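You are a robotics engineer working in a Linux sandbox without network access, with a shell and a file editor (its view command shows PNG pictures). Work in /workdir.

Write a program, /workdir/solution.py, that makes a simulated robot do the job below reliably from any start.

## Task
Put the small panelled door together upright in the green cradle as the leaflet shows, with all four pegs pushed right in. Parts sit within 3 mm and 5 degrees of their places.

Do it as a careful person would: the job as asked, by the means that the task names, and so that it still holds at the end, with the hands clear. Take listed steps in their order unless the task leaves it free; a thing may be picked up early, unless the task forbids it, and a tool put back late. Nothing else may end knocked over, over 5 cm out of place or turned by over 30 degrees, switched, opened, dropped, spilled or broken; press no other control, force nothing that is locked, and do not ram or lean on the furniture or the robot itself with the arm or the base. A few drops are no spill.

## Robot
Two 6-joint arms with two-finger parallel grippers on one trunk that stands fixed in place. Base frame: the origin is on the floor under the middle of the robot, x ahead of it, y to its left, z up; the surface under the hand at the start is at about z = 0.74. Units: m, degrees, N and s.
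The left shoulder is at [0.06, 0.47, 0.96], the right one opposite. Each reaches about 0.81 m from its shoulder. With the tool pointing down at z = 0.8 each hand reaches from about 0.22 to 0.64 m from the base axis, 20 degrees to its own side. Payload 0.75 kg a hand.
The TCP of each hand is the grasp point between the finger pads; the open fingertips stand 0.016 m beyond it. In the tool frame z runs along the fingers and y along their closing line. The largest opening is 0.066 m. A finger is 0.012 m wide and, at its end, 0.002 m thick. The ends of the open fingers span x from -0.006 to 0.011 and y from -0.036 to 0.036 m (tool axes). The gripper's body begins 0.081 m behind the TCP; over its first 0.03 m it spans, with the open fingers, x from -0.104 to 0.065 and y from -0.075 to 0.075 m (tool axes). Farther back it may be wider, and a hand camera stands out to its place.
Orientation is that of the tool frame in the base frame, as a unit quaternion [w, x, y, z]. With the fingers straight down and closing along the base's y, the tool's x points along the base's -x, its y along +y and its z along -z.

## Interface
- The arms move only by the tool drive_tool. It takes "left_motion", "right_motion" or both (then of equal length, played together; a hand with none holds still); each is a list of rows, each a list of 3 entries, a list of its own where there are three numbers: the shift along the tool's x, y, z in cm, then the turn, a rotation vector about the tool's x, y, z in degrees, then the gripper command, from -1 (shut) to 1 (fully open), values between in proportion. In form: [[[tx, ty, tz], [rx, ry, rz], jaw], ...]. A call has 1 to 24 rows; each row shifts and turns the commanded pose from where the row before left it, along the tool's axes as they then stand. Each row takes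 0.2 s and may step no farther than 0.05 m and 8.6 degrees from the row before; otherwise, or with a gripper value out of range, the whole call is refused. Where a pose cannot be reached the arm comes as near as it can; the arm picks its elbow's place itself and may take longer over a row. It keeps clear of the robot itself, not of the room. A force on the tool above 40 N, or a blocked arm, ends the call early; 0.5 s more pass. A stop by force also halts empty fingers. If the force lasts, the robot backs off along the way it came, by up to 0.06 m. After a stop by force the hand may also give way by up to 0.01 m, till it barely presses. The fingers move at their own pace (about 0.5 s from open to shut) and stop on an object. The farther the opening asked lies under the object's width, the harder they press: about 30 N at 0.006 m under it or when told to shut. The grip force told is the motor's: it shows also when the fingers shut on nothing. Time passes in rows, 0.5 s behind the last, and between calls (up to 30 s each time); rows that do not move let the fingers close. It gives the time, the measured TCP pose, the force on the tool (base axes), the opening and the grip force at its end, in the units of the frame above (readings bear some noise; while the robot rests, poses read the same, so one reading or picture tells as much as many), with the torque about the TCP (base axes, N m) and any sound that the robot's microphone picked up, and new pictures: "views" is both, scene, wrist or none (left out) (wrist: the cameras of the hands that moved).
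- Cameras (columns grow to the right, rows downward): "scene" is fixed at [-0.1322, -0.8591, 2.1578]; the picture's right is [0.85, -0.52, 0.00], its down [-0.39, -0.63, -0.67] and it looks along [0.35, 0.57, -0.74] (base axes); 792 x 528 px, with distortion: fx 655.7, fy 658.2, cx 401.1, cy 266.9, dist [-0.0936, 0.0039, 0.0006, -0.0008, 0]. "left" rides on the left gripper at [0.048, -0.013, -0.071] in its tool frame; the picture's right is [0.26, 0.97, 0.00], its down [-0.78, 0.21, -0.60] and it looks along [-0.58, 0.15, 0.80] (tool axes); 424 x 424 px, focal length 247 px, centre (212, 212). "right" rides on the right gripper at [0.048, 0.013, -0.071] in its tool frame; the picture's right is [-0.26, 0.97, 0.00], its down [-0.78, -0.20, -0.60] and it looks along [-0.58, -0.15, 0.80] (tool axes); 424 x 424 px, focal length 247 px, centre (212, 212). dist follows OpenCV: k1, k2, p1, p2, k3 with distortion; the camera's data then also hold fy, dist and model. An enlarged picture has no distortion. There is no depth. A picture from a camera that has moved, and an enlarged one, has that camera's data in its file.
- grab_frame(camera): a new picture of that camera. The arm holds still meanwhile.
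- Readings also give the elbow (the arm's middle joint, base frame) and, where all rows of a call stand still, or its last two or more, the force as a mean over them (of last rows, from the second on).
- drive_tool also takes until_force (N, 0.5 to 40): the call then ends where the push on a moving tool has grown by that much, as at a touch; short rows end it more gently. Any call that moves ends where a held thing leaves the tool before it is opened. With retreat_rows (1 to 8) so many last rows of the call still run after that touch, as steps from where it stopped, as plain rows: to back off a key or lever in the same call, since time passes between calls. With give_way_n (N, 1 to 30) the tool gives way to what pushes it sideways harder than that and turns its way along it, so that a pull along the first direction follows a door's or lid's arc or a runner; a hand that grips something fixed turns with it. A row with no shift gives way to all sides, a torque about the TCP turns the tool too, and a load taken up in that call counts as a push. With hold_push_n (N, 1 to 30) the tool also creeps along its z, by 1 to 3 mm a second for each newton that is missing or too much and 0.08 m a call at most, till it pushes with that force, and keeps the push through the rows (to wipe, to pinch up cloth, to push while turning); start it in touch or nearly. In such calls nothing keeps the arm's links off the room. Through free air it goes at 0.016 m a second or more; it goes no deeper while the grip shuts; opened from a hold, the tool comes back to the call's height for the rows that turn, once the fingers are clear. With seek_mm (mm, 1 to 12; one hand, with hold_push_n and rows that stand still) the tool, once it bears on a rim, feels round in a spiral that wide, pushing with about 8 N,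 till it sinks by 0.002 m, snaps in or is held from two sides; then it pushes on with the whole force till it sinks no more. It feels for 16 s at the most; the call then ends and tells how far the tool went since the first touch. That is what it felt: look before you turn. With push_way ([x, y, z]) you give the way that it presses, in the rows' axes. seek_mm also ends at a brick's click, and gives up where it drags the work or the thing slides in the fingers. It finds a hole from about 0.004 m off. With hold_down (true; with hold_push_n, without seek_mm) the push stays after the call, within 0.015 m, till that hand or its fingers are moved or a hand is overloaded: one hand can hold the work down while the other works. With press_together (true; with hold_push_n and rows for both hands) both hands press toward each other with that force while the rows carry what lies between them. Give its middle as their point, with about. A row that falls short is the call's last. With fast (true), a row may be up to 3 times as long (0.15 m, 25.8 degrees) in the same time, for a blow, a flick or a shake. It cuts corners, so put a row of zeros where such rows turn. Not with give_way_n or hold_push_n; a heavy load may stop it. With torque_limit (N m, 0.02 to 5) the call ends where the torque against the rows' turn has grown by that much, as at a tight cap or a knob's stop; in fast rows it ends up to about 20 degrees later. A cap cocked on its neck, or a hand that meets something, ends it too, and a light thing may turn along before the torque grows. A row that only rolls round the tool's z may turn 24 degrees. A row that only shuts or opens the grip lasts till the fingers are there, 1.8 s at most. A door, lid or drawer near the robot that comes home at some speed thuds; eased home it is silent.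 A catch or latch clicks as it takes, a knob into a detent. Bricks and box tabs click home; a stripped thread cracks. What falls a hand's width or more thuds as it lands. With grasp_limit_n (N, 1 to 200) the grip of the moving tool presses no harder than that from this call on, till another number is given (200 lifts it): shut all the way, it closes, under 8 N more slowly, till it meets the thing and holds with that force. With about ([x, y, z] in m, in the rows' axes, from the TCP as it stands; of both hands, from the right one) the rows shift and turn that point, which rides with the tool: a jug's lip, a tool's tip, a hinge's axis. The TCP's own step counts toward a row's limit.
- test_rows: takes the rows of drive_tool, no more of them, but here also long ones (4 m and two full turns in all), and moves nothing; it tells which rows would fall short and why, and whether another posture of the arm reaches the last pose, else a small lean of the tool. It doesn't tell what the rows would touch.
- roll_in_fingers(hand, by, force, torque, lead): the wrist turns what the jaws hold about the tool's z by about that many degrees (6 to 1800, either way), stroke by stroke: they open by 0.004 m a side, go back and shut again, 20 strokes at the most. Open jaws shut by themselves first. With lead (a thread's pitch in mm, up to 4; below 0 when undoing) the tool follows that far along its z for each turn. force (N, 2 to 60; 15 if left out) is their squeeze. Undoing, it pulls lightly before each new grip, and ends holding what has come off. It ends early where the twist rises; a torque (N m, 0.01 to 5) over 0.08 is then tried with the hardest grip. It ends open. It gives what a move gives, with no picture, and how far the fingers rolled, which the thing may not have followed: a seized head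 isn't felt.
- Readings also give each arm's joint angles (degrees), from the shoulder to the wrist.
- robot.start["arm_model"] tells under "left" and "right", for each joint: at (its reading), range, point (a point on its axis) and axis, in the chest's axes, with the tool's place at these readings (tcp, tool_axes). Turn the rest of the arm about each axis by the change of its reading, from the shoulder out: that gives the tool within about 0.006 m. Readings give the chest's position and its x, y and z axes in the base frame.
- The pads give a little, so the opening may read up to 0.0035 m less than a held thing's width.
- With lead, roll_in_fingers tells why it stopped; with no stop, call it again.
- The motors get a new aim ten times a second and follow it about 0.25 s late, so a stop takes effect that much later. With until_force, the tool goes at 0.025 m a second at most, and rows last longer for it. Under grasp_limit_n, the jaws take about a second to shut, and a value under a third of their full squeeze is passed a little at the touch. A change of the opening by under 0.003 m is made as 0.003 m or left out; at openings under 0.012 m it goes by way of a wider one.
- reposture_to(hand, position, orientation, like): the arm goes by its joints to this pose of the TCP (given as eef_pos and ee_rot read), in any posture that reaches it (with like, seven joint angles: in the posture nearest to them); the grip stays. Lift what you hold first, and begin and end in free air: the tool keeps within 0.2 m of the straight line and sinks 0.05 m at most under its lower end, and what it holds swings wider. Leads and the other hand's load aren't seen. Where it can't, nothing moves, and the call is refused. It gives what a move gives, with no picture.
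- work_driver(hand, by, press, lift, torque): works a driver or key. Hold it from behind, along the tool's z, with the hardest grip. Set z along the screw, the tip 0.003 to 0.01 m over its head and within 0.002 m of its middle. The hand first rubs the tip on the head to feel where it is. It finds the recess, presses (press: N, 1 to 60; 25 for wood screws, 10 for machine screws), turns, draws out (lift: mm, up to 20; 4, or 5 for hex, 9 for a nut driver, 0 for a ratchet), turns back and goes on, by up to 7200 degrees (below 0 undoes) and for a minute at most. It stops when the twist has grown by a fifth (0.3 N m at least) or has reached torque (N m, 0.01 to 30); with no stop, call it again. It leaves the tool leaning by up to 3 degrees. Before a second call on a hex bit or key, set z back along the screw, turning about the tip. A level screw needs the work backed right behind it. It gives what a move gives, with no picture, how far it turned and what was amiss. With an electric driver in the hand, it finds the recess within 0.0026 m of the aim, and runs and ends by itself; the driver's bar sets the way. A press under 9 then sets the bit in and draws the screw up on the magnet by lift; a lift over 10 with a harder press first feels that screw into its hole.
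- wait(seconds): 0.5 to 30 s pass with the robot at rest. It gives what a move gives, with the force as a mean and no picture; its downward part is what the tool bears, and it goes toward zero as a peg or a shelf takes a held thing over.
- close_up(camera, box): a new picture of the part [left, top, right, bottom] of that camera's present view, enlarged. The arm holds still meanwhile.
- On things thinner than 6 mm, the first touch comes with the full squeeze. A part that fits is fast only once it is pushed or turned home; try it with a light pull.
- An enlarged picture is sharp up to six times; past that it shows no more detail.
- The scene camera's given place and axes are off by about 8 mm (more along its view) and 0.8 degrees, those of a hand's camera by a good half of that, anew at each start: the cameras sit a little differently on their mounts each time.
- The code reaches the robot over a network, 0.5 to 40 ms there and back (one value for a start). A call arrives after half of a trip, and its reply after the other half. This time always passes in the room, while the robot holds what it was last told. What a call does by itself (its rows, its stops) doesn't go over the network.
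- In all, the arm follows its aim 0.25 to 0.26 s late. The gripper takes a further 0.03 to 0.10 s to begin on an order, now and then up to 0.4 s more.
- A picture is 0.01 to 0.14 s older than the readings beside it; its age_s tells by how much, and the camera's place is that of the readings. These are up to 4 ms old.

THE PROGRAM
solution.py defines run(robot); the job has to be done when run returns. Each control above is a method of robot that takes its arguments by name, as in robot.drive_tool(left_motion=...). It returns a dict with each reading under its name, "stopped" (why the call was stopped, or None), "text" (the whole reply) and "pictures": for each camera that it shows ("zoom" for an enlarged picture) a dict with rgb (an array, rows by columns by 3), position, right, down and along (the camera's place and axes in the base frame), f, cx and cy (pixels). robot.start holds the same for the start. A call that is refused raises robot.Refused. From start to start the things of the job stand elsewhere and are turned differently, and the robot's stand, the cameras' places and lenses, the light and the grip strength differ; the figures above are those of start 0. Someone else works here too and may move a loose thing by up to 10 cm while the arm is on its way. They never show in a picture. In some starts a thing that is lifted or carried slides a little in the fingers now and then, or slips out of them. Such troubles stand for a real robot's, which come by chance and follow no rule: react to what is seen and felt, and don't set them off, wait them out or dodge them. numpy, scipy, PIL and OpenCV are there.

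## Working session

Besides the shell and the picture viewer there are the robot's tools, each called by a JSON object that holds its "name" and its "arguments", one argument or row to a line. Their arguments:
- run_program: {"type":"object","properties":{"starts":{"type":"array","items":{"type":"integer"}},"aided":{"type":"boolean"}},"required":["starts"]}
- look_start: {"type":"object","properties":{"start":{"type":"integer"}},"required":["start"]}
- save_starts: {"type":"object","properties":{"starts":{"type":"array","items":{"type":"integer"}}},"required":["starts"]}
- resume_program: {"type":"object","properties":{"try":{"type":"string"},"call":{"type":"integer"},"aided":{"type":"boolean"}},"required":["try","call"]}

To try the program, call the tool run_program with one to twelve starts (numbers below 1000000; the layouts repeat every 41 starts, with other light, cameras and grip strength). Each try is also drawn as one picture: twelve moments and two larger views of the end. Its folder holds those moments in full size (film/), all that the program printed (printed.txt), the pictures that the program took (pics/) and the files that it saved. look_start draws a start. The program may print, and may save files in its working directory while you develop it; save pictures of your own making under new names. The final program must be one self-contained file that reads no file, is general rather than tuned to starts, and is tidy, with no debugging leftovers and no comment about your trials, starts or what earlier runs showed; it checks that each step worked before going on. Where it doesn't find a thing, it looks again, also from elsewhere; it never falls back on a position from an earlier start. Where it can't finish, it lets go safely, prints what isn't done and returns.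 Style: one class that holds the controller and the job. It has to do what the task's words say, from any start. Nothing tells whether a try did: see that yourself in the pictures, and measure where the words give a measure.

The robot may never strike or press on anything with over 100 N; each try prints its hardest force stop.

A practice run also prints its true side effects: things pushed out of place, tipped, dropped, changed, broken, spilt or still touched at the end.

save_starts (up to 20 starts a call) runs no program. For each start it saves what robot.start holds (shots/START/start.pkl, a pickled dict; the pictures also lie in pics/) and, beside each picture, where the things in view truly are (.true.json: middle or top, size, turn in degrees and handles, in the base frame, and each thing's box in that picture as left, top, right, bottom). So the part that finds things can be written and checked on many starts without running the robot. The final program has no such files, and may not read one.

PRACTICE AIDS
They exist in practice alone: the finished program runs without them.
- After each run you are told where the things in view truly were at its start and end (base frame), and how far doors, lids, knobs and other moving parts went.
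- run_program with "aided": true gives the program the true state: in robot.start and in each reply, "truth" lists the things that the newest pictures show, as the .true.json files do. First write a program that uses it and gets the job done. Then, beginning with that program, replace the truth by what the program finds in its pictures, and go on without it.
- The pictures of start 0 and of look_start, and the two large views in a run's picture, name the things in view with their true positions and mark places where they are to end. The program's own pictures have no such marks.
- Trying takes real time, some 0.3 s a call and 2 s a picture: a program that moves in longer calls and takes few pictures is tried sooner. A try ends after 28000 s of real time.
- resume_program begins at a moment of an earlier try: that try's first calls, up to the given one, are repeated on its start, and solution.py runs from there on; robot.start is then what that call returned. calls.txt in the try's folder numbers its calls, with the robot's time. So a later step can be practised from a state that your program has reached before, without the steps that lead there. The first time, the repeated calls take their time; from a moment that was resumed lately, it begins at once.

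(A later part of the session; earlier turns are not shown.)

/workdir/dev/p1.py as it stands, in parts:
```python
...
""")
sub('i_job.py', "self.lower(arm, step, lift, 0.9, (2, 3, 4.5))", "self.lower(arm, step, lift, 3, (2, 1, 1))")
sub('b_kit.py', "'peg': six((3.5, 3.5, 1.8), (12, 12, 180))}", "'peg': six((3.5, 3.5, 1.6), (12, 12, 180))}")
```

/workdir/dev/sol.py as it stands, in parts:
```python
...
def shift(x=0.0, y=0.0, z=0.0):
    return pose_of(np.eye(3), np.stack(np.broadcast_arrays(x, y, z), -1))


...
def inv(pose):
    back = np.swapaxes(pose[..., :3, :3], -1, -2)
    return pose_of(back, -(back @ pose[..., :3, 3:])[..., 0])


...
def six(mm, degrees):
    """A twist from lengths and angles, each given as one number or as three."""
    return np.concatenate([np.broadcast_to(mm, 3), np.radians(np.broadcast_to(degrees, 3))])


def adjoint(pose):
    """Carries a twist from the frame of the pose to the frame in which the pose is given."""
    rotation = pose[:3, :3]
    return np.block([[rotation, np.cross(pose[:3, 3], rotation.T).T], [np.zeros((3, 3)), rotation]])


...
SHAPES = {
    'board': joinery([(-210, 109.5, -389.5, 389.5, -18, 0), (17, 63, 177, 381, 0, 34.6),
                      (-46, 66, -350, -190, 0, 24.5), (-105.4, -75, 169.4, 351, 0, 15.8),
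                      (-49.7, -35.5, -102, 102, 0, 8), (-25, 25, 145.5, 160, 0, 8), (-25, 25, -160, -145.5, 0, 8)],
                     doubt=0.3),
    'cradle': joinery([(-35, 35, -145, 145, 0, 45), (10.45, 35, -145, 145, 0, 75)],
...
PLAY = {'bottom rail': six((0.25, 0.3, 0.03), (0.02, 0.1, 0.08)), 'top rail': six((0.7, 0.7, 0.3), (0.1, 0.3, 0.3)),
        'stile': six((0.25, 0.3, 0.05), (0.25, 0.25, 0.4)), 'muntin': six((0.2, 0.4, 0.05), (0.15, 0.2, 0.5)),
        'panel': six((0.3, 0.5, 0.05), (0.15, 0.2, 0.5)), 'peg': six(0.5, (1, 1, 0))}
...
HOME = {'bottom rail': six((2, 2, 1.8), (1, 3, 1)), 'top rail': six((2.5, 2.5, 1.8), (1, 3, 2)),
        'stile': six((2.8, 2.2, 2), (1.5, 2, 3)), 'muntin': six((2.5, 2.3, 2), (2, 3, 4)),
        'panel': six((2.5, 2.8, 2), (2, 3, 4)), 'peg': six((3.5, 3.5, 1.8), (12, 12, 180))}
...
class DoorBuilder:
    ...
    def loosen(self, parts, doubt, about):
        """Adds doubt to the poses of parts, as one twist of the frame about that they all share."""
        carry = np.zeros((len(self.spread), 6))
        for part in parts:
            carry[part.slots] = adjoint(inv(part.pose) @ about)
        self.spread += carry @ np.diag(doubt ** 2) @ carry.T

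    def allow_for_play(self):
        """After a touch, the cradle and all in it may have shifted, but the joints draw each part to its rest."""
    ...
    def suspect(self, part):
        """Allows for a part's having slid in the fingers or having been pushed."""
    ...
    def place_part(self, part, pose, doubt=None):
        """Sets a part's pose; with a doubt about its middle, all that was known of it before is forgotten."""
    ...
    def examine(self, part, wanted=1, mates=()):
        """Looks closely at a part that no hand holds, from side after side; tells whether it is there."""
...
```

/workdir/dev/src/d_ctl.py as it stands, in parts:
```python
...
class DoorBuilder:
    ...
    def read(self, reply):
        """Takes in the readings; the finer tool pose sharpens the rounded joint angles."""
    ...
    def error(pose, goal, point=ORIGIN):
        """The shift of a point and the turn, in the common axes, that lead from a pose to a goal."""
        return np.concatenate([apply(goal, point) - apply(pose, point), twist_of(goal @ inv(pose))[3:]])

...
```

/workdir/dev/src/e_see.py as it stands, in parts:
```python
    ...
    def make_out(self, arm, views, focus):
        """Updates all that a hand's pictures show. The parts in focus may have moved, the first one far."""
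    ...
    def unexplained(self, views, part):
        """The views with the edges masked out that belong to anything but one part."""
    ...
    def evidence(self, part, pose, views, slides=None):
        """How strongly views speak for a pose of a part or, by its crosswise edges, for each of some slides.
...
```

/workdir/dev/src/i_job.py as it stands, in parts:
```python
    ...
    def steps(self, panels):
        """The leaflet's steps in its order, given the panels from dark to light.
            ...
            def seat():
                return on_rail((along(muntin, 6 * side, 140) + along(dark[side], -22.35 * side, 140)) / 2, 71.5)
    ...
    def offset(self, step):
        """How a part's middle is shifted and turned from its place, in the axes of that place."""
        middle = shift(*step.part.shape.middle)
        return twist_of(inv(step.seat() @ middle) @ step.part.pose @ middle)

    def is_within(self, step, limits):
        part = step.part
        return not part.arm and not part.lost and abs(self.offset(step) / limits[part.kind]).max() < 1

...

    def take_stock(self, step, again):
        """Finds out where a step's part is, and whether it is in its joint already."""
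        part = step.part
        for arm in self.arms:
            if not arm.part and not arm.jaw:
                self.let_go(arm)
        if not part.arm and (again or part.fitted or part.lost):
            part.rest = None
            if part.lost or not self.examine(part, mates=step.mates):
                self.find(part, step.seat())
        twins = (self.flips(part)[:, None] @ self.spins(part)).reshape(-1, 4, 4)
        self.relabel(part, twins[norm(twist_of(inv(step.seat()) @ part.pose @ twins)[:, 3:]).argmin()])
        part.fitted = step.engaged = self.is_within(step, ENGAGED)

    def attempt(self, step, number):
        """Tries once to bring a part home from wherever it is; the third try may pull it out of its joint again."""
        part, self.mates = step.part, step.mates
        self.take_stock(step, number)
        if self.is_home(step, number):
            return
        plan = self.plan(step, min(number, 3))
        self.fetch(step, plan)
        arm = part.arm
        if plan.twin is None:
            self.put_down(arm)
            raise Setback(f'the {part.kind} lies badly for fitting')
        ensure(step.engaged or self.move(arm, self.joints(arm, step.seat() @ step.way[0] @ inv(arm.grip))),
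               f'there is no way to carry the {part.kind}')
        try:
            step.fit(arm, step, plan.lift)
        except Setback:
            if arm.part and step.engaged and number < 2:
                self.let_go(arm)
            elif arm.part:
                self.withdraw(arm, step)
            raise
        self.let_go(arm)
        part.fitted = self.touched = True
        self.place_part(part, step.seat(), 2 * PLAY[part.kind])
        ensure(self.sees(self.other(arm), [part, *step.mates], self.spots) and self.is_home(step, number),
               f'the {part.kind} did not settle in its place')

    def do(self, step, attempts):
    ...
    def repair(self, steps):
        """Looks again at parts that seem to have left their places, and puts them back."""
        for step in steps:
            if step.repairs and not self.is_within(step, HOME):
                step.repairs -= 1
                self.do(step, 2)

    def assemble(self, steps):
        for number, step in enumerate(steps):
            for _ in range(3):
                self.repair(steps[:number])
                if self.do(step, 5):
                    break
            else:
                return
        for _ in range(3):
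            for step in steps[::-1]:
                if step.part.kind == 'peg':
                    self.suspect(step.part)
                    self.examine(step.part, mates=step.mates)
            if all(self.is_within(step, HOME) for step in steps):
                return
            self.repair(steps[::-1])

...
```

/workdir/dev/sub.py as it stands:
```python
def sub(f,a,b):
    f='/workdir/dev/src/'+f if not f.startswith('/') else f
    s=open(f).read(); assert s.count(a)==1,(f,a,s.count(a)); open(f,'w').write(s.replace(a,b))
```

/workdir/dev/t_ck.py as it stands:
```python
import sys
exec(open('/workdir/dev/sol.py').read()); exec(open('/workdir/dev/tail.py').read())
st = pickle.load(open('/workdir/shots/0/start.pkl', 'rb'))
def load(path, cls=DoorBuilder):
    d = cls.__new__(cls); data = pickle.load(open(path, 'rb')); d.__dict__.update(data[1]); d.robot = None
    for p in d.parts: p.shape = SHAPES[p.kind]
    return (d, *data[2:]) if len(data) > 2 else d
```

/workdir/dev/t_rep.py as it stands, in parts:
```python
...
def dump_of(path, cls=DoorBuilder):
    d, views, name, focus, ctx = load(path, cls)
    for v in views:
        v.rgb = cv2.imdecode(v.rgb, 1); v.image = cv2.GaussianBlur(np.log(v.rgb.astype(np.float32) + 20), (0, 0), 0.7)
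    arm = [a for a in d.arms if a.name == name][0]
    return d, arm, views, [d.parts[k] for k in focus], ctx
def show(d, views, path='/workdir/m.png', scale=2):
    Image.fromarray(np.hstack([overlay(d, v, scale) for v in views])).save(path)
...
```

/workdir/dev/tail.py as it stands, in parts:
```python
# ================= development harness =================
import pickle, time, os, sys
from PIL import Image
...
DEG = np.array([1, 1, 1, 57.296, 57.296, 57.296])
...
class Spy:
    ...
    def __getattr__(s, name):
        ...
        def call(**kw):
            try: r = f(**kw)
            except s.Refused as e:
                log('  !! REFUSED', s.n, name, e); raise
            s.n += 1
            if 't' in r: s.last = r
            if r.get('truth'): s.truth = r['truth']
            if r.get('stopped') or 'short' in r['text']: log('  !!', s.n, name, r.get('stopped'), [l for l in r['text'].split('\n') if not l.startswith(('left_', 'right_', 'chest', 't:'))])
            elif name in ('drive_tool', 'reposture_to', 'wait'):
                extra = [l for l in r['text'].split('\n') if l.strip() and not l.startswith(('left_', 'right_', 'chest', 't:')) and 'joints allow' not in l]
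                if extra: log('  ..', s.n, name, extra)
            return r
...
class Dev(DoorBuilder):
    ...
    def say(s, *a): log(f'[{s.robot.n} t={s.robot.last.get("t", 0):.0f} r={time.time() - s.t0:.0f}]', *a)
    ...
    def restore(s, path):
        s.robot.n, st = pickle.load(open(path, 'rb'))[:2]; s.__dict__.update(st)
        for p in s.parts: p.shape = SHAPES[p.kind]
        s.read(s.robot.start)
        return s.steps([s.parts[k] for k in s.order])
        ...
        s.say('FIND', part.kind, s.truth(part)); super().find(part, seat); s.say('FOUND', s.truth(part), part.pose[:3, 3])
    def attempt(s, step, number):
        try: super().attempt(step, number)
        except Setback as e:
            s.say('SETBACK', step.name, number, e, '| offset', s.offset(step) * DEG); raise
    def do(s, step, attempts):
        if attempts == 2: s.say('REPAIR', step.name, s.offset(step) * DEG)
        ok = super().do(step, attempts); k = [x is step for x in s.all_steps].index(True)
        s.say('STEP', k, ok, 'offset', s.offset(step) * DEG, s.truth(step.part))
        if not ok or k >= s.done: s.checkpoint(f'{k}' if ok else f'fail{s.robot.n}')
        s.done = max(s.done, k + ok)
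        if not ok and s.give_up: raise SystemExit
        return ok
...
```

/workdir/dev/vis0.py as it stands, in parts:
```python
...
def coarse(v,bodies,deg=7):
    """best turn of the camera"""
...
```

```bash
cd /workdir/dev; for s in 14 15 17; do echo == $s; grep -v "stops so far" /workdir/runs/028_start$s/log.txt | awk '/plan (right|left) (lower|upper) peg/{p=1} p&&/(hover|press|sweep|lowered|STEP|SETBACK|plan)/{print substr($0,1,170)} /STEP (4|12) /{p=0}'; done
```

```text
== 14
[200 t=446 r=425] plan right lower peg  cost 10.0 lift 0 dt=1.1 [('left', 14.0, array([ 1.,  2., 24.]), array([ 0.23,  0.56, -0.79]))] None
[229 t=513 r=473]     hover [-1.64  0.83 -0.    0.12 -0.03  0.01] F [ 0.1 -1.  -0.5] w 12.6
[230 t=515 r=474]     press [ 3.36  0.31 -0.14  0.04  0.01 -0.  ] F [-3.5  7.5  2. ] w 12.6
[231 t=517 r=476]     press [ 3.84 -0.25 -0.53  0.01  0.04  0.01] F [-3.9  8.3  2.5] w 12.6
[234 t=524 r=483]     lowered [ 0.75 -0.09 -0.42  0.13  0.04  0.23] F [-3.5  8.4  2.6] w 12.6
[239 t=537 r=505]     lowered [-24.62  -3.1   -1.87   0.82   1.39   0.32] F [ 0.4 -4.6  0.3] w 12.6
[244 t=553 r=529]     lowered [-26.68  -3.19  -2.89   0.8    2.05   0.17] F [-1.5 -0.3  1.2] w 12.6
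[248 t=559 r=539] SETBACK right lower peg 0 the peg sticks in its joint | offset [-2.43 -2.6  27.24 -0.01  2.03 -0.64]
[278 t=646 r=618] STEP 3 True offset [-1.26 -0.38  0.41  0.59 -3.8   6.59] peg true [  -6. -109.   58.] yaw 94.0 tilt 92 est-true [-0.35 -0.04 -0.74] rot [ -4.88 -93.68  
[279 t=650 r=620] plan left lower peg  cost 9.7 lift 0 dt=0.9 [('left', 14.0, array([ 1.,  2., 25.]), array([ 0.23,  0.56, -0.79]))] None
[301 t=704 r=658]     hover [-1.78 -0.21  0.46  0.03  0.04  0.22] F [-1.2  3.3  0.7] w 12.3
[302 t=706 r=660]     press [ 3.28  0.43  0.17 -0.21 -0.05  0.16] F [-2.4  4.4  1.5] w 12.6
[303 t=708 r=662]     press [ 3.34 -0.31 -0.17  0.09  0.1  -0.09] F [-3.1  4.2  3.1] w 12.6
[306 t=714 r=669]     lowered [ 0.57 -0.57 -0.02  0.05  0.04  0.  ] F [-0.7 -0.6 -0.7] w 12.6
[312 t=721 r=677] STEP 4 True offset [ 0.02 -0.89  0.74 -1.78 -3.18 -0.01] peg true [ -6. 105.  58.] yaw 95.0 tilt 93 est-true [-1.09 -0.52 -0.03] rot [ -1.51 -93.04  -0.
[676 t=1443 r=1332] plan right upper peg  cost 8.6 lift 0 dt=2.0 [('left', 14.0, array([ 0., -0., 22.]), array([ 0.12, -0.05, -0.99]))] None
[700 t=1500 r=1376]     hover [-1.8   0.44  0.38 -0.31 -0.01  0.32] F [-2.5  6.4 -0.5] w 12.6
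[701 t=1502 r=1378]     press [ 2.82 -1.04  0.94 -0.1  -0.1  -0.42] F [ 1.9 -6.3 -1. ] w 12.6
[702 t=1505 r=1380]     press [ 1.65 -0.1   0.16 -0.19 -0.01 -0.28] F [-3.   9.6  1. ] w 12.6
[705 t=1511 r=1386]     lowered [ 1.6  -0.03  0.57 -0.36  0.09  0.25] F [-2.2 10.2  1.1] w 12.6
[711 t=1519 r=1401] STEP 11 True offset [ 0.09  0.07  0.52  0.34 -5.24  0.04] peg true [  -6. -109.  228.] yaw 26.0 tilt 93 est-true [-0.39  0.77 -0.03] rot [  0.9  -95.1
[712 t=1522 r=1408] plan left upper peg  cost 8.1 lift 0 dt=2.1 [('left', 14.0, array([-0.,  0., 22.]), array([-0.,  0., -1.]))] None
[736 t=1576 r=1442]     hover [-1.61  0.68 -0.07  0.    0.15  0.07] F [ 0.5  0.5 -0.7] w 12.6
[737 t=1579 r=1443]     press [ 3.28  0.5   0.45 -0.09 -0.06  0.04] F [-2.5  3.8  1. ] w 12.6
[738 t=1581 r=1445]     press [ 2.49  0.11  0.2  -0.14 -0.01 -0.02] F [-2.8  4.1  0.6] w 12.6
[740 t=1585 r=1450]     lowered [1.39 0.16 0.05 0.21 0.01 0.01] F [-1.2  0.5 -1.1] w 12.6
[746 t=1592 r=1460] STEP 12 True offset [-0.04 -0.    0.83 -2.84 -3.83  0.01] peg true [ -7. 105. 228.] yaw 73.0 tilt 93 est-true [-0.16  0.15  0.04] rot [ -1.54 -93.65  
== 15
[200 t=439 r=420] plan right lower peg  cost 10.0 lift 0 dt=1.2 [('left', 14.0, array([ 1.,  2., 24.]), array([ 0.23,  0.56, -0.79]))] None
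[227 t=505 r=467]     hover [-1.3  -0.28  1.77 -0.44 -0.1   0.17] F [-1.7  1.   0. ] w 12.5
[228 t=508 r=469]     press [ 1.88 -0.08  0.34  0.02 -0.02 -0.17] F [-2.7  5.3  2.7] w 12.5
[229 t=510 r=471]     press [ 2.87  0.1   0.01  0.02  0.   -0.29] F [-3.8  8.1  2.1] w 12.5
[232 t=516 r=478]     lowered [ 0.13 -1.02  0.04  0.15 -0.01 -0.18] F [ 0.2 -3.2 -1.1] w 12.5
[238 t=523 r=487] STEP 3 True offset [-0.15 -0.78  0.65 -1.94 -3.47 -0.09] peg true [  -6. -108.   58.] yaw 92.0 tilt 93 est-true [-0.52 -0.22 -0.19] rot [ -1.75 -93.45  
[239 t=526 r=490] plan left lower peg  cost 9.7 lift 0 dt=1.2 [('left', 14.0, array([-2., -2., 25.]), array([-0.43, -0.43, -0.79]))] None
[267 t=589 r=540]     hover [-1.93  0.32  0.97 -0.01 -0.06 -0.02] F [-0.2  1.2  0.2] w 12.5
[268 t=591 r=542]     press [ 0.25 -1.97 -0.54  0.07 -0.03 -0.25] F [-3.4  4.   2.3] w 12.5
[269 t=595 r=546]     sweep [ 0.97 -2.43 -2.26  0.03  0.45 -0.31] F [-3.4  0.6  2.3] w 12.5
[270 t=600 r=550]     sweep [ 0.98 -2.56 -2.24  0.17  0.45 -0.38] F [-4.9  2.3  2.1] w 12.5
[271 t=604 r=556]     sweep [ 0.89 -1.25 -2.85  0.21  0.14 -0.02] F [-2.4 -0.6 -0.9] w 12.5
[276 t=610 r=562]     hover [-1.79  0.35  0.46  0.01 -0.06 -0.07] F [ 1.1 -1.2 -1.5] w 12.5
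[277 t=613 r=564]     press [ 1.49  0.61  0.04  0.12 -0.07 -0.06] F [-4.2  6.6  3.1] w 12.5
[278 t=614 r=566]     press [ 3.48  0.89 -0.67  0.1  -0.07  0.1 ] F [-2.5  6.3  1.7] w 12.5
[279 t=617 r=568]     press [ 3.45  1.26 -0.81  0.22 -0.03  0.11] F [-3.8  5.1  1.5] w 12.5
[282 t=623 r=574]     lowered [ 0.8   0.95 -1.18  0.19  0.17  0.07] F [-3.   1.1 -0.6] w 12.5
[288 t=628 r=582] STEP 4 True offset [ 0.35 -1.15  1.01 -0.3  -4.09  0.19] peg true [ -6. 106.  58.] yaw -84.0 tilt 93 est-true [-0.5  -1.63  0.34] rot [ -0.97 -93.98   0
[671 t=1361 r=1273] plan right upper peg  cost 8.5 lift 0 dt=3.3 [('left', 14.0, array([ 2., -1., 22.]), array([ 0.12, -0.05, -0.99]))] None
[698 t=1422 r=1320]     hover [-1.65  0.53  0.9  -0.08  0.1  -0.04] F [-1.   2.2 -0.6] w 12.5
[699 t=1424 r=1322]     press [ 1.28 -1.09  0.55 -0.08  0.14 -0.37] F [-3.5  9.3  1.5] w 12.5
[700 t=1426 r=1324]     press [ 2.56 -0.9   0.37 -0.21 -0.22  0.06] F [-2.8  8.7  1.5] w 12.5
[701 t=1428 r=1327]     press [-1.61 -3.52  0.61 -0.26 -0.22 -0.51] F [-4.8 10.2  1.4] w 12.5
[702 t=1433 r=1331]     sweep [ 3.36 -1.79  1.11 -0.06 -0.06 -0.15] F [-1.1  1.7  1.6] w 12.5
[705 t=1439 r=1338]     lowered [ 1.14 -1.22  1.16  0.04 -0.1  -0.06] F [-0.5 -0.1  0.4] w 12.5
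[711 t=1446 r=1349] STEP 11 True offset [ 0.46 -0.48  0.79 -0.35 -5.12 -0.01] peg true [  -7. -108.  228.] yaw -84.0 tilt 93 est-true [ 0.   -0.17  0.06] rot [  0.06 -95.
[712 t=1450 r=1354] plan left upper peg  cost 8.1 lift 0 dt=2.4 [('left', 14.0, array([-0.,  0., 22.]), array([-0.,  0., -1.]))] None
[737 t=1508 r=1398]     hover [-1.77  0.04  0.42 -0.08 -0.1   0.23] F [-0.1  1.9 -0.1] w 12.5
[738 t=1510 r=1400]     press [ 2.79 -0.1   2.25 -0.17 -0.17  0.09] F [-1.8  3.6 -0.3] w 12.5
[739 t=1512 r=1403]     press [ 3.78  0.48  0.37  0.09 -0.17  0.02] F [-2.9  4.3  1.3] w 12.5
[740 t=1515 r=1406]     lowered [ 1.88 -0.02  0.35 -0.16 -0.1   0.11] F [-2.8  4.1  0.9] w 12.5
[744 t=1523 r=1422]     lowered [ 2.83  0.14  0.97 -0.38  0.23  0.23] F [-1.2 -1.6 -3.6] w 12.5
[750 t=1530 r=1435] SETBACK left upper peg 0 the peg did not settle in its place | offset [ 0.75 -1.94  2.42  0.12 -3.16 -0.48]
[755 t=1539 r=1442] STEP 12 True offset [-0.14 -0.05  1.52  0.55 -3.37 -0.8 ] peg true [ -7. 106. 228.] yaw 80.0 tilt 93 est-true [-0.48 -0.56 -0.11] rot [  1.07 -93.39  
[773 t=1570 r=1484] plan right upper peg engaged cost 7.5 lift 0 dt=2.8 [('right', 14.0, array([ 0.,  0., 22.]), array([ 0., -0., -1.]))] None
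[792 t=1623 r=1530]     lowered [ 1.99  0.57  0.87  0.21  0.03 -0.14] F [ 0.   1.7 -4.1] w 12.5
[798 t=1629 r=1538] STEP 11 True offset [ 0.29  0.12  0.95 -2.12 -5.24  0.03] peg true [  -7. -108.  228.] yaw -88.0 tilt 93 est-true [ 0.08 -0.22  0.15] rot [ -2.25 -95.
== 17
[166 t=389 r=353] plan right lower peg  cost 10.2 lift 0 dt=1.0 [('left', 14.0, array([-1., -2., 24.]), array([-0.23, -0.56, -0.79]))] None
[191 t=454 r=415]     hover [-1.84 -0.05 -0.17  0.1   0.15  0.21] F [ 0.3  0.  -1.5] w 12.7
[192 t=456 r=416]     press [ 2.56 -0.22  0.06  0.09  0.16  0.18] F [-5.5  6.4  3.2] w 12.7
[193 t=459 r=418]     press [ 2.81 -0.58  0.53  0.04  0.06  0.13] F [-5.4  7.6  2.5] w 12.7
[196 t=465 r=425]     lowered [ 0.78 -1.06  0.29  0.04  0.13  0.32] F [-6.4  9.2  3.2] w 12.7
[202 t=472 r=433] STEP 3 True offset [ 0.11 -0.75  0.58 -1.23 -3.34 -0.11] peg true [  -6. -107.   58.] yaw -88.0 tilt 93 est-true [-1.05 -1.03  0.07] rot [ -1.25 -93.25 
[203 t=475 r=436] plan left lower peg  cost 9.8 lift 0 dt=1.4 [('left', 14.0, array([-2., -2., 25.]), array([-0.43, -0.43, -0.79]))] None
[230 t=543 r=483]     hover [-2.08 -0.44 -0.23  0.16 -0.17 -0.06] F [ 1.5 -1.8 -1.4] w 12.5
[231 t=545 r=486]     press [ 3.37 -0.63  0.35  0.03  0.05 -0.24] F [-3.5  4.   1.6] w 12.5
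[232 t=547 r=487]     press [ 3.08 -0.63  0.36 -0.03 -0.02 -0.2 ] F [-3.8  4.1  0.8] w 12.5
[235 t=554 r=495]     lowered [ 1.   -1.15 -0.73 -0.04  0.22 -0.29] F [-3.8  1.6 -0.2] w 12.5
[241 t=560 r=502] STEP 4 True offset [-0.33 -1.23  0.31 -1.68  0.02 -0.11] peg true [ -6. 107.  58.] yaw -89.0 tilt 90 est-true [-0.15 -0.99 -0.35] rot [ -1.73 -89.7   -1
[616 t=1316 r=1172] plan right upper peg  cost 8.4 lift 0 dt=1.3 [('left', 14.0, array([ 2., -1., 22.]), array([ 0.12, -0.05, -0.99]))] None
[641 t=1372 r=1210]     hover [-1.86 -0.23  0.83 -0.12 -0.14 -0.19] F [-0.9  1.6 -0.3] w 12.7
[642 t=1375 r=1212]     press [ 3.48 -0.05  0.7  -0.07 -0.28 -0.03] F [-5.1  6.3  1.2] w 12.7
[643 t=1377 r=1214]     press [ 3.23 -0.02  0.49 -0.2  -0.28 -0.03] F [-5.2  8.5  1.3] w 12.7
[646 t=1383 r=1221]     lowered [ 2.06 -0.31  0.28 -0.25 -0.01  0.23] F [-4.7  9.1  1.5] w 12.7
[651 t=1394 r=1235]     lowered [ 1.11 -1.56  0.97  0.12 -0.05 -0.36] F [-3.1  2.9  0.3] w 12.7
[657 t=1407 r=1258]     lowered [ 1.89 -3.01  1.56 -0.22 -0.31 -0.41] F [-6.   4.9  2.9] w 12.7
[663 t=1415 r=1286] SETBACK right upper peg 0 the peg did not settle in its place | offset [ 1.17 -2.08  2.84  1.07 -2.13 -0.42]
[666 t=1421 r=1302] plan right upper peg engaged cost 7.7 lift 0 dt=1.7 [('right', 14.0, array([-1.,  2., 22.]), array([ 0., -0., -1.]))] None
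[683 t=1467 r=1332]     lowered [ 1.3   0.75  0.64  0.62 -0.75 -0.09] F [-2.7 -2.7  0.2] w 12.7
[689 t=1474 r=1344] STEP 11 True offset [ 0.15 -0.1   0.39  1.27 -4.93 -0.07] peg true [  -6. -108.  228.] yaw 60.0 tilt 93 est-true [-0.34  0.22 -0.01] rot [  1.03 -94.9
[690 t=1477 r=1349] plan left upper peg  cost 8.2 lift 0 dt=1.4 [('left', 14.0, array([ 0.,  0., 22.]), array([-0.,  0., -1.]))] None
[713 t=1529 r=1382]     hover [-2.52  0.12 -0.34  0.09  0.14  0.1 ] F [-0.9  0.6 -0.8] w 12.7
[714 t=1531 r=1383]     press [ 3.43  0.47  0.34 -0.03 -0.1   0.02] F [-3.4  3.5  2.3] w 12.7
[715 t=1533 r=1385]     press [ 3.53  0.3  -0.38 -0.13 -0.09 -0.02] F [-2.6  4.2  1.4] w 12.7
[716 t=1536 r=1388]     lowered [ 1.95  0.17  0.19 -0.32 -0.2  -0.01] F [-3.7  3.6  0.8] w 12.7
[722 t=1542 r=1398] STEP 12 True offset [-0.08 -0.39  0.41 -1.98 -4.17 -0.11] peg true [ -7. 107. 228.] yaw 85.0 tilt 93 est-true [-0.07 -0.94 -0.09] rot [ -1.6  -94.22  
```

```bash
cd /workdir/dev; cat > p2.py <<'EOF'
from sub import sub
sub('i_job.py', """    def take_stock(self, step, again):
""", """    def pin(self, step):
        \"\"\"Takes a peg to sit in its stile's hole, so that little but its depth is left to be seen.\"\"\"
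        if self.touched:
            self.allow_for_play()
        peg, stile, carry = step.part, step.mates[0], np.eye(len(self.spread))
        self.place_part(peg, step.seat() @ shift(z=(inv(step.seat()) @ peg.pose)[Z, 3]))
        carry[peg.slots] = 0
        carry[peg.slots, stile.slots] = adjoint(inv(peg.pose) @ stile.pose)
        self.spread = carry @ self.spread @ carry.T
        self.loosen([peg], six((0.3, 0.3, 3), (2.5, 2.5, 0.1)), peg.pose)

    def take_stock(self, step, again):
""")
sub('i_job.py', """            part.rest = None
            if part.lost or""", """            part.rest, part.missed = None, 0
            if part.fitted and part.kind == 'peg':
                self.pin(step)
            if part.lost or""")
sub('i_job.py', """        self.place_part(part, step.seat(), 2 * PLAY[part.kind])
""", """        self.place_part(part, step.seat(), 2 * PLAY[part.kind])
        if part.kind == 'peg':
            self.pin(step)
""")
sub('i_job.py', """the third try may pull it out of its joint again.""", """later tries may pull it out of its joint again.""")
sub('i_job.py', """    def assemble(self, steps):
        for number, step in enumerate(steps):
            for _ in range(3):
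                self.repair(steps[:number])
""", """    def check_on(self, steps, pegs_too=False):
        \"\"\"Looks for the parts that the latest pictures did not show where they should be.\"\"\"
        for step in steps:
            if step.part.missed >= 2 or pegs_too and step.part.kind == 'peg':
                with contextlib.suppress(Setback):
                    self.take_stock(step, True)

    def assemble(self, steps):
        for number, step in enumerate(steps):
            for _ in range(3):
                self.check_on(steps)
                self.repair(steps[:number])
""")
sub('i_job.py', """            for step in steps[::-1]:
                if step.part.kind == 'peg':
                    self.suspect(step.part)
                    self.examine(step.part, mates=step.mates)
""", """            self.check_on(steps[::-1], True)
""")
sub('/workdir/dev/tail.py', """and 'joints allow' not in l]""", """and 'joints allow' not in l and 'stops so far' not in l]""")
sub('/workdir/dev/tail.py', """s.say('STEP', k, ok, 'offset',""", """s.say('STEP', k, ok, 'MB', resource.getrusage(resource.RUSAGE_SELF).ru_maxrss // 1024, 'offset',""")
sub('/workdir/dev/tail.py', "import pickle, time, os, sys", "import pickle, time, os, sys, resource")
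sub('/workdir/dev/tail.py', """        for p in s.parts: p.shape = SHAPES[p.kind]
""", """        for p in s.parts: p.shape = SHAPES[p.kind]; p.missed = getattr(p, 'missed', 0)
""")
sub('/workdir/dev/tail.py', """    def attempt(s, step, number):""", """    def check_on(s, steps, pegs_too=False):
        gone = {x.name: x.part.missed for x in steps if x.part.missed >= 2}
        if gone or pegs_too: s.say('CHECK_ON', gone, pegs_too)
        super().check_on(steps, pegs_too)
        if pegs_too: s.say('FINAL', *['\\n   ' + x.name + ' ' + str(s.offset(x) * DEG) for x in steps if x.part.kind == 'peg' or not s.is_within(x, HOME)])
    def attempt(s, step, number):""")
EOF
python3 p2.py; cat src/*.py > sol.py; cat t_rep.py t_ck.py r4.py; grep -h "stops so far" /workdir/runs/028_start14/log.txt | head -2
```

```text
import sys, glob, copy
exec(open('/workdir/dev/t_ck.py').read())
def dump_of(path, cls=DoorBuilder):
    d, views, name, focus, ctx = load(path, cls)
    for v in views:
        v.rgb = cv2.imdecode(v.rgb, 1); v.image = cv2.GaussianBlur(np.log(v.rgb.astype(np.float32) + 20), (0, 0), 0.7)
    arm = [a for a in d.arms if a.name == name][0]
    return d, arm, views, [d.parts[k] for k in focus], ctx
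def show(d, views, path='/workdir/m.png', scale=2):
    Image.fromarray(np.hstack([overlay(d, v, scale) for v in views])).save(path)
def index():
    out = []
    for f in sorted(glob.glob('/workdir/runs/028_start*/fit*.pk')):
        n, s, views, name, focus, ctx = pickle.load(open(f, 'rb'))
        p = s['parts'][focus[0]] if focus else None
        out.append((f, name, ctx, p and p.kind, p and (p.arm.name if p.arm else 'fitted' if p.fitted else 'loose'), len(views)))
    return out
if __name__ == '__main__':
    ix = index(); pickle.dump(ix, open('/workdir/dev/ix.pk', 'wb'))
    import collections
    for k, c in sorted(collections.Counter((i[2], str(i[3]), 'held' if i[4] in ('left', 'right') else str(i[4])) for i in ix).items()): print(c, k)
import sys
exec(open('/workdir/dev/sol.py').read()); exec(open('/workdir/dev/tail.py').read())
st = pickle.load(open('/workdir/shots/0/start.pkl', 'rb'))
def load(path, cls=DoorBuilder):
    d = cls.__new__(cls); data = pickle.load(open(path, 'rb')); d.__dict__.update(data[1]); d.robot = None
    for p in d.parts: p.shape = SHAPES[p.kind]
    return (d, *data[2:]) if len(data) > 2 else d
exec(open('/workdir/dev/t_rep.py').read().split("if __name__")[0])
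ix = pickle.load(open('ix.pk', 'rb'))
for f, name, ctx, kind, state, n in ix:
    if eval(sys.argv[1]):
        d, arm, views, focus, _ = dump_of(f); p = focus[0]; was = p.pose
        if len(sys.argv) > 2: exec(sys.argv[2])
        ok = d.make_out(arm, views, focus)
        print(f[14:], ctx, kind, f'{ok} {p.support and round(p.support, 2)} {d.error(was, p.pose, p.shape.middle) * DEG}', flush=True)
  !! 237 drive_tool stopped in row 17 (left hand): the force on the tool passed its limit at 40 N (the readings are from after the stop); the commanded pose is now the measured one ["left joints allow a turn about the tool's z of: [290.0, -60.0]", 'stops so far: 1, the hardest at 40 N', 'stopped in row 17 (left hand): the force on the tool passed its limit at 40 N (the readings are from after the stop); the commanded pose is now the measured one']
  !! 238 drive_tool stopped in row 20 (left hand): the force on the tool passed its limit at 40 N (the readings are from after the stop); the commanded pose is now the measured one ["left joints allow a turn about the tool's z of: [290.0, -60.0]", 'stops so far: 2, the hardest at 40 N', 'stopped in row 20 (left hand): the force on the tool passed its limit at 40 N (the readings are from after the stop); the commanded pose is now the measured one']
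```

```bash
cd /workdir/dev; sed -i 's/for p in d.parts: p.shape = SHAPES\[p.kind\]/for p in d.parts: p.shape = SHAPES[p.kind]; p.missed = getattr(p, "missed", 0)/' t_ck.py
cat > r7.py <<'EOF'
import os; os.environ['OMP_NUM_THREADS']='1'; os.environ['OPENBLAS_NUM_THREADS']='1'
exec(open('/workdir/dev/t_rep.py').read().split("if __name__")[0])
cv2.setNumThreads(1)
ix = pickle.load(open('ix.pk', 'rb'))
class D(DoorBuilder):
    def slide_of(s, part, views):
        s.slid = super().slide_of(part, views); return s.slid
part = int(sys.argv[1])
for k, (f, name, ctx, kind, state, n) in enumerate(ix):
    if k % 2 != part or kind is None or state == 'loose': continue
    d, arm, views, focus, _ = dump_of(f, D); p = focus[0]; was = p.pose; d.slid = 0
    ok = d.make_out(arm, views, focus); e = d.error(was, p.pose, p.shape.middle) * DEG
    print('ODD' if d.slid or not ok or (p.support or 0) < 0.5 or abs(e[:3]).max() > 3.5 else 'ok ', f[14:], ctx, kind, state, f'{ok} slide {d.slid} sup {p.support and round(p.support, 2)} {e}', flush=True)
EOF
(python3 r7.py 0 > g1.txt 2>&1 &); timeout 570 python3 r7.py 1 > g2.txt 2>&1; wc -l g1.txt g2.txt; python3 -c "
import pickle; ix=pickle.load(open('ix.pk','rb')); print(sum(1 for i in ix if i[3] and i[4]!='loose'))"
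```

```text
  326 g1.txt
  351 g2.txt
  677 total
677
```

```bash
cd /workdir/dev; grep -h ODD g1.txt g2.txt | sort | cut -c1-190; echo; grep -H -E "SLIDE|SETBACK" /workdir/runs/028_start*/log.txt | cut -c15-170
```

```text
ODD 028_start14/fit0246.pk sees/inspect/lower peg left True slide 0 sup 0.73 [  0.6    0.41  -4.53   0.48 -16.92  -0.06]
ODD 028_start14/fit0308.pk sees/inspect/lower peg left True slide 0 sup None [ 0.01 -0.01 -0.01  0.    0.   -0.  ]
ODD 028_start14/fit0742.pk sees/inspect/lower peg left True slide 0 sup None [ 0.09 -0.13  0.07  0.06  0.03  0.04]
ODD 028_start15/fit0284.pk sees/inspect/lower peg left True slide 0 sup None [-0. -0.  0. -0.  0.  0.]
ODD 028_start15/fit0471.pk sees/inspect/approach panel right True slide 0 sup 1.0 [-1.17  0.75 -3.67  0.64  0.49  1.12]
ODD 028_start15/fit0644.pk sees/inspect/fit_top_rail top rail left True slide 0 sup 0.96 [ 0.15  0.94 -3.99 -0.57 -0.07 -0.11]
ODD 028_start15/fit0746.pk sees/inspect/lower peg left True slide 0 sup None [ 0.    0.06  0.06  0.03  0.   -0.  ]
ODD 028_start15/fit0750.pk sees/attempt/attempt peg fitted True slide 0 sup 0.75 [-8.15  1.26 -1.19  0.08 -3.93  2.25]
ODD 028_start15/fit0794.pk sees/inspect/lower peg right True slide 0 sup None [ 0.05  0.1  -0.11  0.    0.02  0.02]
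ODD 028_start16/fit0250.pk sees/inspect/lower peg left True slide 0 sup None [ 0.   -0.01  0.01  0.    0.   -0.  ]
ODD 028_start16/fit0522.pk sees/inspect/approach panel right True slide 0 sup 0.9 [-4.1   1.11 -0.87  0.93 -0.43 -2.21]
ODD 028_start16/fit0813.pk sees/inspect/lower peg left True slide 0 sup None [ 0.01  0.01  0.01  0.    0.   -0.01]
ODD 028_start17/fit0198.pk sees/inspect/lower peg left True slide 0 sup None [-0.01 -0.04  0.07  0.01  0.03  0.03]
ODD 028_start17/fit0237.pk sees/inspect/lower peg left True slide 0 sup None [-0.01 -0.06  0.14  0.02  0.03  0.02]
ODD 028_start17/fit0648.pk sees/inspect/lower peg left True slide 0 sup None [ 0.02  0.02 -0.03  0.02 -0.01  0.  ]
ODD 028_start17/fit0653.pk sees/inspect/lower peg left True slide 0 sup None [-0.02  0.04 -0.03  0.01 -0.01 -0.02]
ODD 028_start17/fit0659.pk sees/inspect/lower peg left True slide 0 sup None [-0.02  0.05 -0.06  0.02 -0.02 -0.03]
ODD 028_start17/fit0663.pk sees/attempt/attempt peg fitted True slide 0 sup 0.67 [-5.06  0.1  -1.29  0.16 -1.26  4.88]
ODD 028_start17/fit0718.pk sees/inspect/lower peg left True slide 0 sup None [-0.01 -0.11 -0.06 -0.02 -0.01  0.01]
ODD 028_start18/fit0123.pk sees/inspect/aim_to_drop bottom rail left True slide 0 sup 0.37 [-0.07 -0.04 -0.26  0.06  0.01  0.03]
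ODD 028_start18/fit0232.pk sees/inspect/approach stile left True slide -3.0 sup 0.93 [-0.12 -0.54 -3.73  0.94 -0.23  0.16]
ODD 028_start18/fit0289.pk sees/inspect/lower peg left True slide 0 sup None [-0.02 -0.11  0.02  0.01  0.02  0.04]
ODD 028_start18/fit0736.pk sees/inspect/lower peg left True slide 0 sup None [ 0.09  0.22  0.16  0.04 -0.   -0.07]
ODD 028_start19/fit0212.pk sees/inspect/lower peg left True slide 0 sup None [-0.02 -0.09 -0.08 -0.01 -0.    0.02]
ODD 028_start45/fit0145.pk sees/take/take stile fitted True slide 0 sup 0.84 [-1.9  -4.03  1.85  1.48 -0.22 -0.83]
ODD 028_start45/fit0277.pk sees/inspect/lower peg left True slide 0 sup None [ 0.01 -0.01  0.01  0.    0.   -0.  ]
ODD 028_start45/fit0348.pk sees/inspect/approach panel right True slide 0 sup 0.9 [-0.63 -0.09 -5.66  0.06  0.26  0.3 ]
ODD 028_start45/fit0412.pk sees/take/take panel right True slide 0 sup 0.99 [ 1.38 -0.33 -4.15 -0.27  4.79 -0.48]
ODD 028_start45/fit0650.pk sees/inspect/lower peg left True slide 0 sup None [ 0.06  0.04 -0.04 -0.01  0.02 -0.  ]
ODD 028_start45/fit0677.pk sees/inspect/approach top rail left True slide 0 sup 0.95 [  0.7    1.7  -17.31  -0.24  -2.27  -0.08]
ODD 028_start46/fit0243.pk sees/inspect/lower peg left True slide 0 sup None [-0.02  0.03  0.17  0.02  0.04  0.01]
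ODD 028_start7/fit0232.pk sees/inspect/lower peg left True slide 0 sup None [ 0.01  0.03 -0.08 -0.01 -0.02 -0.03]
ODD 028_start7/fit0271.pk sees/inspect/lower peg left True slide 0 sup None [ 0.   -0.01 -0.03 -0.01 -0.01 -0.  ]
ODD 028_start7/fit0770.pk sees/attempt/attempt peg fitted True slide 0 sup 0.82 [-5.9  -1.75 -1.66  0.04 -4.33 -0.5 ]
ODD 028_start7/fit0799.pk sees/inspect/lower peg right True slide 0 sup None [ 0.03  0.01 -0.05  0.    0.02  0.01]
ODD 028_start7/fit0836.pk sees/inspect/lower peg left True slide 0 sup None [ 0.02  0.01  0.01 -0.    0.    0.  ]

028_start14/log.txt:[158 t=358 r=343] SETBACK right stile 0 the stile did not settle in its place | offset [-1.53  3.88 -1.29 -1.6  -0.87 -0.16]
028_start14/log.txt:[236 t=524 r=485] SLIDE peg 26.25
028_start14/log.txt:[248 t=559 r=539] SETBACK right lower peg 0 the peg sticks in its joint | offset [-2.43 -2.6  27.24 -0.01  2.03 -0.64]
028_start15/log.txt:[474 t=1044 r=909] SETBACK right light panel 0 the panel slid in the fingers | offset [-24.07  -1.44 158.27   0.01   0.01   0.12]
028_start15/log.txt:[750 t=1530 r=1435] SETBACK left upper peg 0 the peg did not settle in its place | offset [ 0.75 -1.94  2.42  0.12 -3.16 -0.48]
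028_start16/log.txt:[141 t=333 r=297] SETBACK right stile 0 the stile did not settle in its place | offset [-1.22  2.3  -2.01 -0.66 -0.47 -0.26]
028_start16/log.txt:[497 t=1109 r=980] SETBACK left light panel 0 the fingers missed the panel | offset [  49.12 -254.39  -71.54   -0.05   -0.04    0.14]
028_start16/log.txt:[528 t=1182 r=1033] SETBACK left light panel 1 the panel slid in the fingers | offset [-21.95  -2.04 158.67  -0.45   0.09  -0.3 ]
028_start16/log.txt:[593 t=1281 r=1134] SETBACK top rail 0 the top rail is not in its place | offset [-167.67    5.37 -210.04   -0.04    0.02   -0.19]
028_start17/log.txt:[663 t=1415 r=1286] SETBACK right upper peg 0 the peg did not settle in its place | offset [ 1.17 -2.08  2.84  1.07 -2.13 -0.42]
028_start18/log.txt:[65 t=165 r=140] SETBACK bottom rail 0 the bottom rail slipped out of the fingers | offset [-99.78  -2.03  -9.    -0.36  -0.27  -0.62]
028_start18/log.txt:[544 t=1212 r=1079] SETBACK left light panel 0 the panel is not in its place | offset [  49.01 -253.01  -71.51   -0.1    -0.08    0.31]
028_start19/log.txt:[525 t=1135 r=980] SLIDE panel 10.0
028_start19/log.txt:[525 t=1135 r=981] SETBACK left light panel 0 the panel did not settle in its place | offset [ 0.19  1.47  9.01  0.06  0.41 -0.49]
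028_start19/log.txt:[581 t=1256 r=1108] SETBACK left light panel 1 the panel does not go into its joint | offset [ 1.25 -1.29  7.38 -0.7  -0.59 -0.5 ]
028_start45/log.txt:[136 t=326 r=300] SETBACK right stile 0 the stile did not settle in its place | offset [-1.54  2.27 -1.18 -1.3  -0.76 -0.08]
028_start45/log.txt:[198 t=453 r=428] SETBACK left stile 0 the stile did not settle in its place | offset [ 1.09  2.24 -0.89 -1.33  0.72  0.12]
028_start45/log.txt:[351 t=782 r=690] SETBACK right dark panel 0 the panel slid in the fingers | offset [-23.63  19.98  29.84   0.4   -0.34  -0.14]
028_start45/log.txt:[383 t=836 r=745] SETBACK right dark panel 1 the panel did not settle in its place | offset [ 0.48 -1.46  0.03 -0.06  0.24 -0.33]
028_start45/log.txt:[679 t=1456 r=1274] SETBACK top rail 0 the top rail is the wrong way round | offset [ -26.26    2.92   39.92 -176.92   -0.19   -3.43]
028_start45/log.txt:[684 t=1480 r=1290] SETBACK top rail 1 the top rail lies badly for fitting | offset [-133.64 -114.1  -210.   -180.     -0.99    0.  ]
028_start7/log.txt:[581 t=1238 r=1093] SETBACK top rail 0 the top rail is not in its place | offset [-166.45   -0.43 -209.98    0.01    0.02    0.31]
028_start7/log.txt:[770 t=1665 r=1630] SLIDE peg 3.0
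```

```bash
cd /workdir/dev; grep -h "028_start19/fit05" g1.txt g2.txt | sort | cut -c1-190 | head -20; ls /workdir/runs/028_start19 | head -3;  ls /workdir/runs/028_start19/fit05*; grep -c 028_start19 g1.txt g2.txt;  python3 -c "
import pickle,collections; ix=pickle.load(open('ix.pk','rb')); print(collections.Counter(i[0].split('/')[3] for i in ix))"
```

```text
ok  028_start19/fit0502.pk sees/inspect/fit_light_panel panel right True slide 0 sup 1.0 [-0.06 -0.08  0.04 -0.    0.01 -0.01]
ok  028_start19/fit0510.pk sees/inspect/aim_to_drop panel right True slide 0 sup 1.0 [-0.08 -0.02 -0.   -0.01  0.01  0.03]
ok  028_start19/fit0518.pk sees/inspect/aim_to_drop panel right True slide 0 sup 1.0 [-0.05  0.01 -0.04 -0.    0.    0.02]
ok  028_start19/fit0525.pk sees/attempt/attempt panel fitted True slide 0 sup 1.0 [ 0.13  0.66  0.   -0.02  0.07 -0.33]
ok  028_start19/fit0529.pk sees/examine/take_stock panel fitted True slide 0 sup 0.98 [ 0.03 -0.29 -0.17 -0.03 -0.06 -0.01]
ok  028_start19/fit0534.pk sees/take/take panel fitted True slide 0 sup 0.92 [ 0.69 -0.22 -0.97 -0.56 -0.07  0.66]
ok  028_start19/fit0545.pk sees/inspect/approach panel left True slide 0 sup 0.94 [-0.3  -0.2  -0.25 -0.15  0.29 -0.08]
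ok  028_start19/fit0556.pk sees/inspect/enter panel left True slide 0 sup 0.77 [-0.05  0.18 -0.04  0.13  0.   -0.08]
ok  028_start19/fit0569.pk sees/inspect/enter panel left True slide 0 sup 0.74 [-0.    0.02 -0.03  0.04  0.   -0.03]
ok  028_start19/fit0593.pk sees/take/take panel fitted True slide 0 sup 0.96 [ 0.12  3.1   0.91 -0.5   0.78 -0.05]
L0007.jpg
L0009.jpg
L0011.jpg
/workdir/runs/028_start19/fit0502.pk
/workdir/runs/028_start19/fit0504.pk
/workdir/runs/028_start19/fit0510.pk
/workdir/runs/028_start19/fit0512.pk
/workdir/runs/028_start19/fit0518.pk
/workdir/runs/028_start19/fit0520.pk
/workdir/runs/028_start19/fit0525.pk
/workdir/runs/028_start19/fit0529.pk
/workdir/runs/028_start19/fit0534.pk
/workdir/runs/028_start19/fit0545.pk
/workdir/runs/028_start19/fit0547.pk
/workdir/runs/028_start19/fit0556.pk
/workdir/runs/028_start19/fit0558.pk
/workdir/runs/028_start19/fit0569.pk
/workdir/runs/028_start19/fit0571.pk
/workdir/runs/028_start19/fit0588.pk
/workdir/runs/028_start19/fit0593.pk
g1.txt:37
g2.txt:36
Counter({'028_start16': 152, '028_start7': 148, '028_start45': 136, '028_start15': 133, '028_start19': 126, '028_start14': 124, '028_start17': 123, '028_start18': 123, '028_start46': 110, '028_start3': 30})
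```

```bash
cd /workdir/dev; grep -v "stops so far" /workdir/runs/028_start19/log.txt | awk '/^\[(51[0-9]|52[0-9]|53[0-9]) /{p=1} /^\[54[0-9] /{p=0} p{print substr($0,1,200)}'; cat r6.py; python3 r6.py 028_start19/fit0525.pk
```

```text
[510 t=1120 r=958] look left True q=0.90 n=1 dt=0.9 cam [ 0.06 -0.01  0.06 -0.05  0.01 -0.01] weak {} 
        focus 1.0 [-0.01 -0.01  0.01 -0.    0.    0.  ] sd [0.17 0.21 0.13 0.09 0.12 0.16]
[512 t=1120 r=961] look right True q=0.91 n=1 dt=0.4 cam [ 0.47  0.11  0.22  0.05 -0.05  0.01] weak {}
[512 t=1120 r=961]     aimed [-0.54  0.18 -0.38 -0.08  0.29  0.1 ] F [-0.1 -0.8 -1. ] w 43.8
[518 t=1128 r=970] look left True q=0.90 n=1 dt=0.8 cam [ 0.22 -0.1   0.09 -0.01  0.02 -0.01] weak {} 
        focus 1.0 [ 0.02  0.03 -0.02  0.01 -0.   -0.  ] sd [0.15 0.18 0.11 0.07 0.11 0.15]
[520 t=1128 r=973] look right True q=0.89 n=1 dt=0.3 cam [ 0.33  0.12  0.07  0.01 -0.03  0.05] weak {}
[520 t=1128 r=973]     aimed [-0.14  0.15  0.13  0.05  0.16 -0.03] F [ 2.2  7.  -1.9] w 43.8
[525 t=1135 r=980] SLIDE panel 10.0
[525 t=1135 r=981] look left True q=0.91 n=2 dt=2.2 cam [-0.19 -0.36  0.07 -0.07  0.07 -0.03] weak {} 
        focus 0.93 [ 0.22  1.39  9.01  0.06  0.41 -0.46] sd [0.51 0.69 0.52 0.4  0.37 0.45]
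[525 t=1135 r=981] SETBACK left light panel 0 the panel did not settle in its place | offset [ 0.19  1.47  9.01  0.06  0.41 -0.49]
[529 t=1141 r=986] look left True q=0.93 n=1 dt=1.4 cam [-0.13 -0.12  0.13  0.01  0.05 -0.  ] weak {} 
        focus 0.97 [-0.15 -0.14 -0.04  0.12 -0.07  0.03] sd [0.4  0.53 0.46 0.33 0.31 0.42]
[529 t=1141 r=990] plan left light panel engaged cost 11.0 lift 5 dt=1.8 [('left', 6.5, array([  0.,   0., 125.]), array([ 0.  , -0.5 , -0.87]))] None
[534 t=1155 r=998] look left True q=0.90 n=1 dt=1.0 cam [-0.17  0.02  0.02 -0.04  0.02  0.  ] weak {} 
        focus 0.92 [ 0.72 -0.3  -1.1  -0.67 -0.14  0.53] sd [0.16 0.26 0.22 0.12 0.08 0.21]
exec(open('/workdir/dev/t_rep.py').read().split("if __name__")[0])
ims = []
for f in sys.argv[1:]:
    d, arm, views, focus, _ = dump_of('/workdir/runs/' + f); p = focus[0]; was = p.pose
    ok = d.make_out(arm, views, focus); v = views[-1]
    u = project(v, apply(inv(v.camera), apply(p.pose, p.shape.middle))).astype(int).clip(100, 324)
    raw = cv2.resize(v.rgb, None, fx=2, fy=2, interpolation=cv2.INTER_CUBIC); ov = overlay(d, v, 2)
    if v.camera[:3, 1][2] > 0: ov = ov[::-1, ::-1]
    raw = (255 * (raw / 255) ** 0.6).astype(np.uint8)
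    ims.append(np.vstack([i[2 * u[1] - 200:2 * u[1] + 200, 2 * u[0] - 200:2 * u[0] + 200] for i in (raw, ov)]))
    print(f, ok, p.support, d.error(was, p.pose, p.shape.middle) * DEG)
Image.fromarray(np.hstack(ims)).save('/workdir/m.png')
028_start19/fit0525.pk True 0.9999999999625468 [ 0.13  0.66  0.   -0.02  0.07 -0.33]
```

View /workdir/m.png

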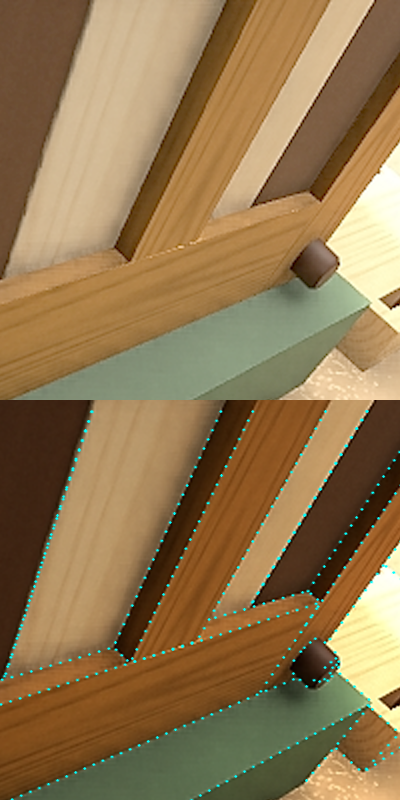

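```bash
cd /workdir/dev; cat > r8.py <<'EOF'
exec(open('/workdir/dev/t_rep.py').read().split("if __name__")[0])
d, arm, views, focus, _ = dump_of('/workdir/runs/' + sys.argv[1]); p = focus[0]; was = p.pose
ok = d.make_out(arm, views, focus)
show(d, views, scale=1.5)
vs = d.unexplained(views, p); coarse, fine = np.arange(-28, 29, 4), np.arange(-2, 2, 0.25)
for v in vs:
    sc = np.concatenate([d.evidence(p, p.pose @ shift(*s * p.shape.axis), [v], fine) for s in coarse]); sl = (coarse[:, None] + fine).ravel()
    print(sc.max(), sl[sc.argmax()], sc[abs(sl) < 1.2].max(), [d.evidence(p, p.pose @ shift(*s * p.shape.axis), [v])[0].round(1) for s in (0, 9, 10)])
EOF
python3 r8.py 028_start19/fit0525.pk
```

```text
2.9797916412353516 11.5 0.0 [np.float64(0.0), np.float64(0.3), np.float64(1.9)]
0.0 -30.0 0.0 [np.float64(0.1), np.float64(11.7), np.float64(-1.4)]
4.443669319152832 10.5 0.0 [np.float64(0.0), np.float64(1.6), np.float64(5.7)]
```

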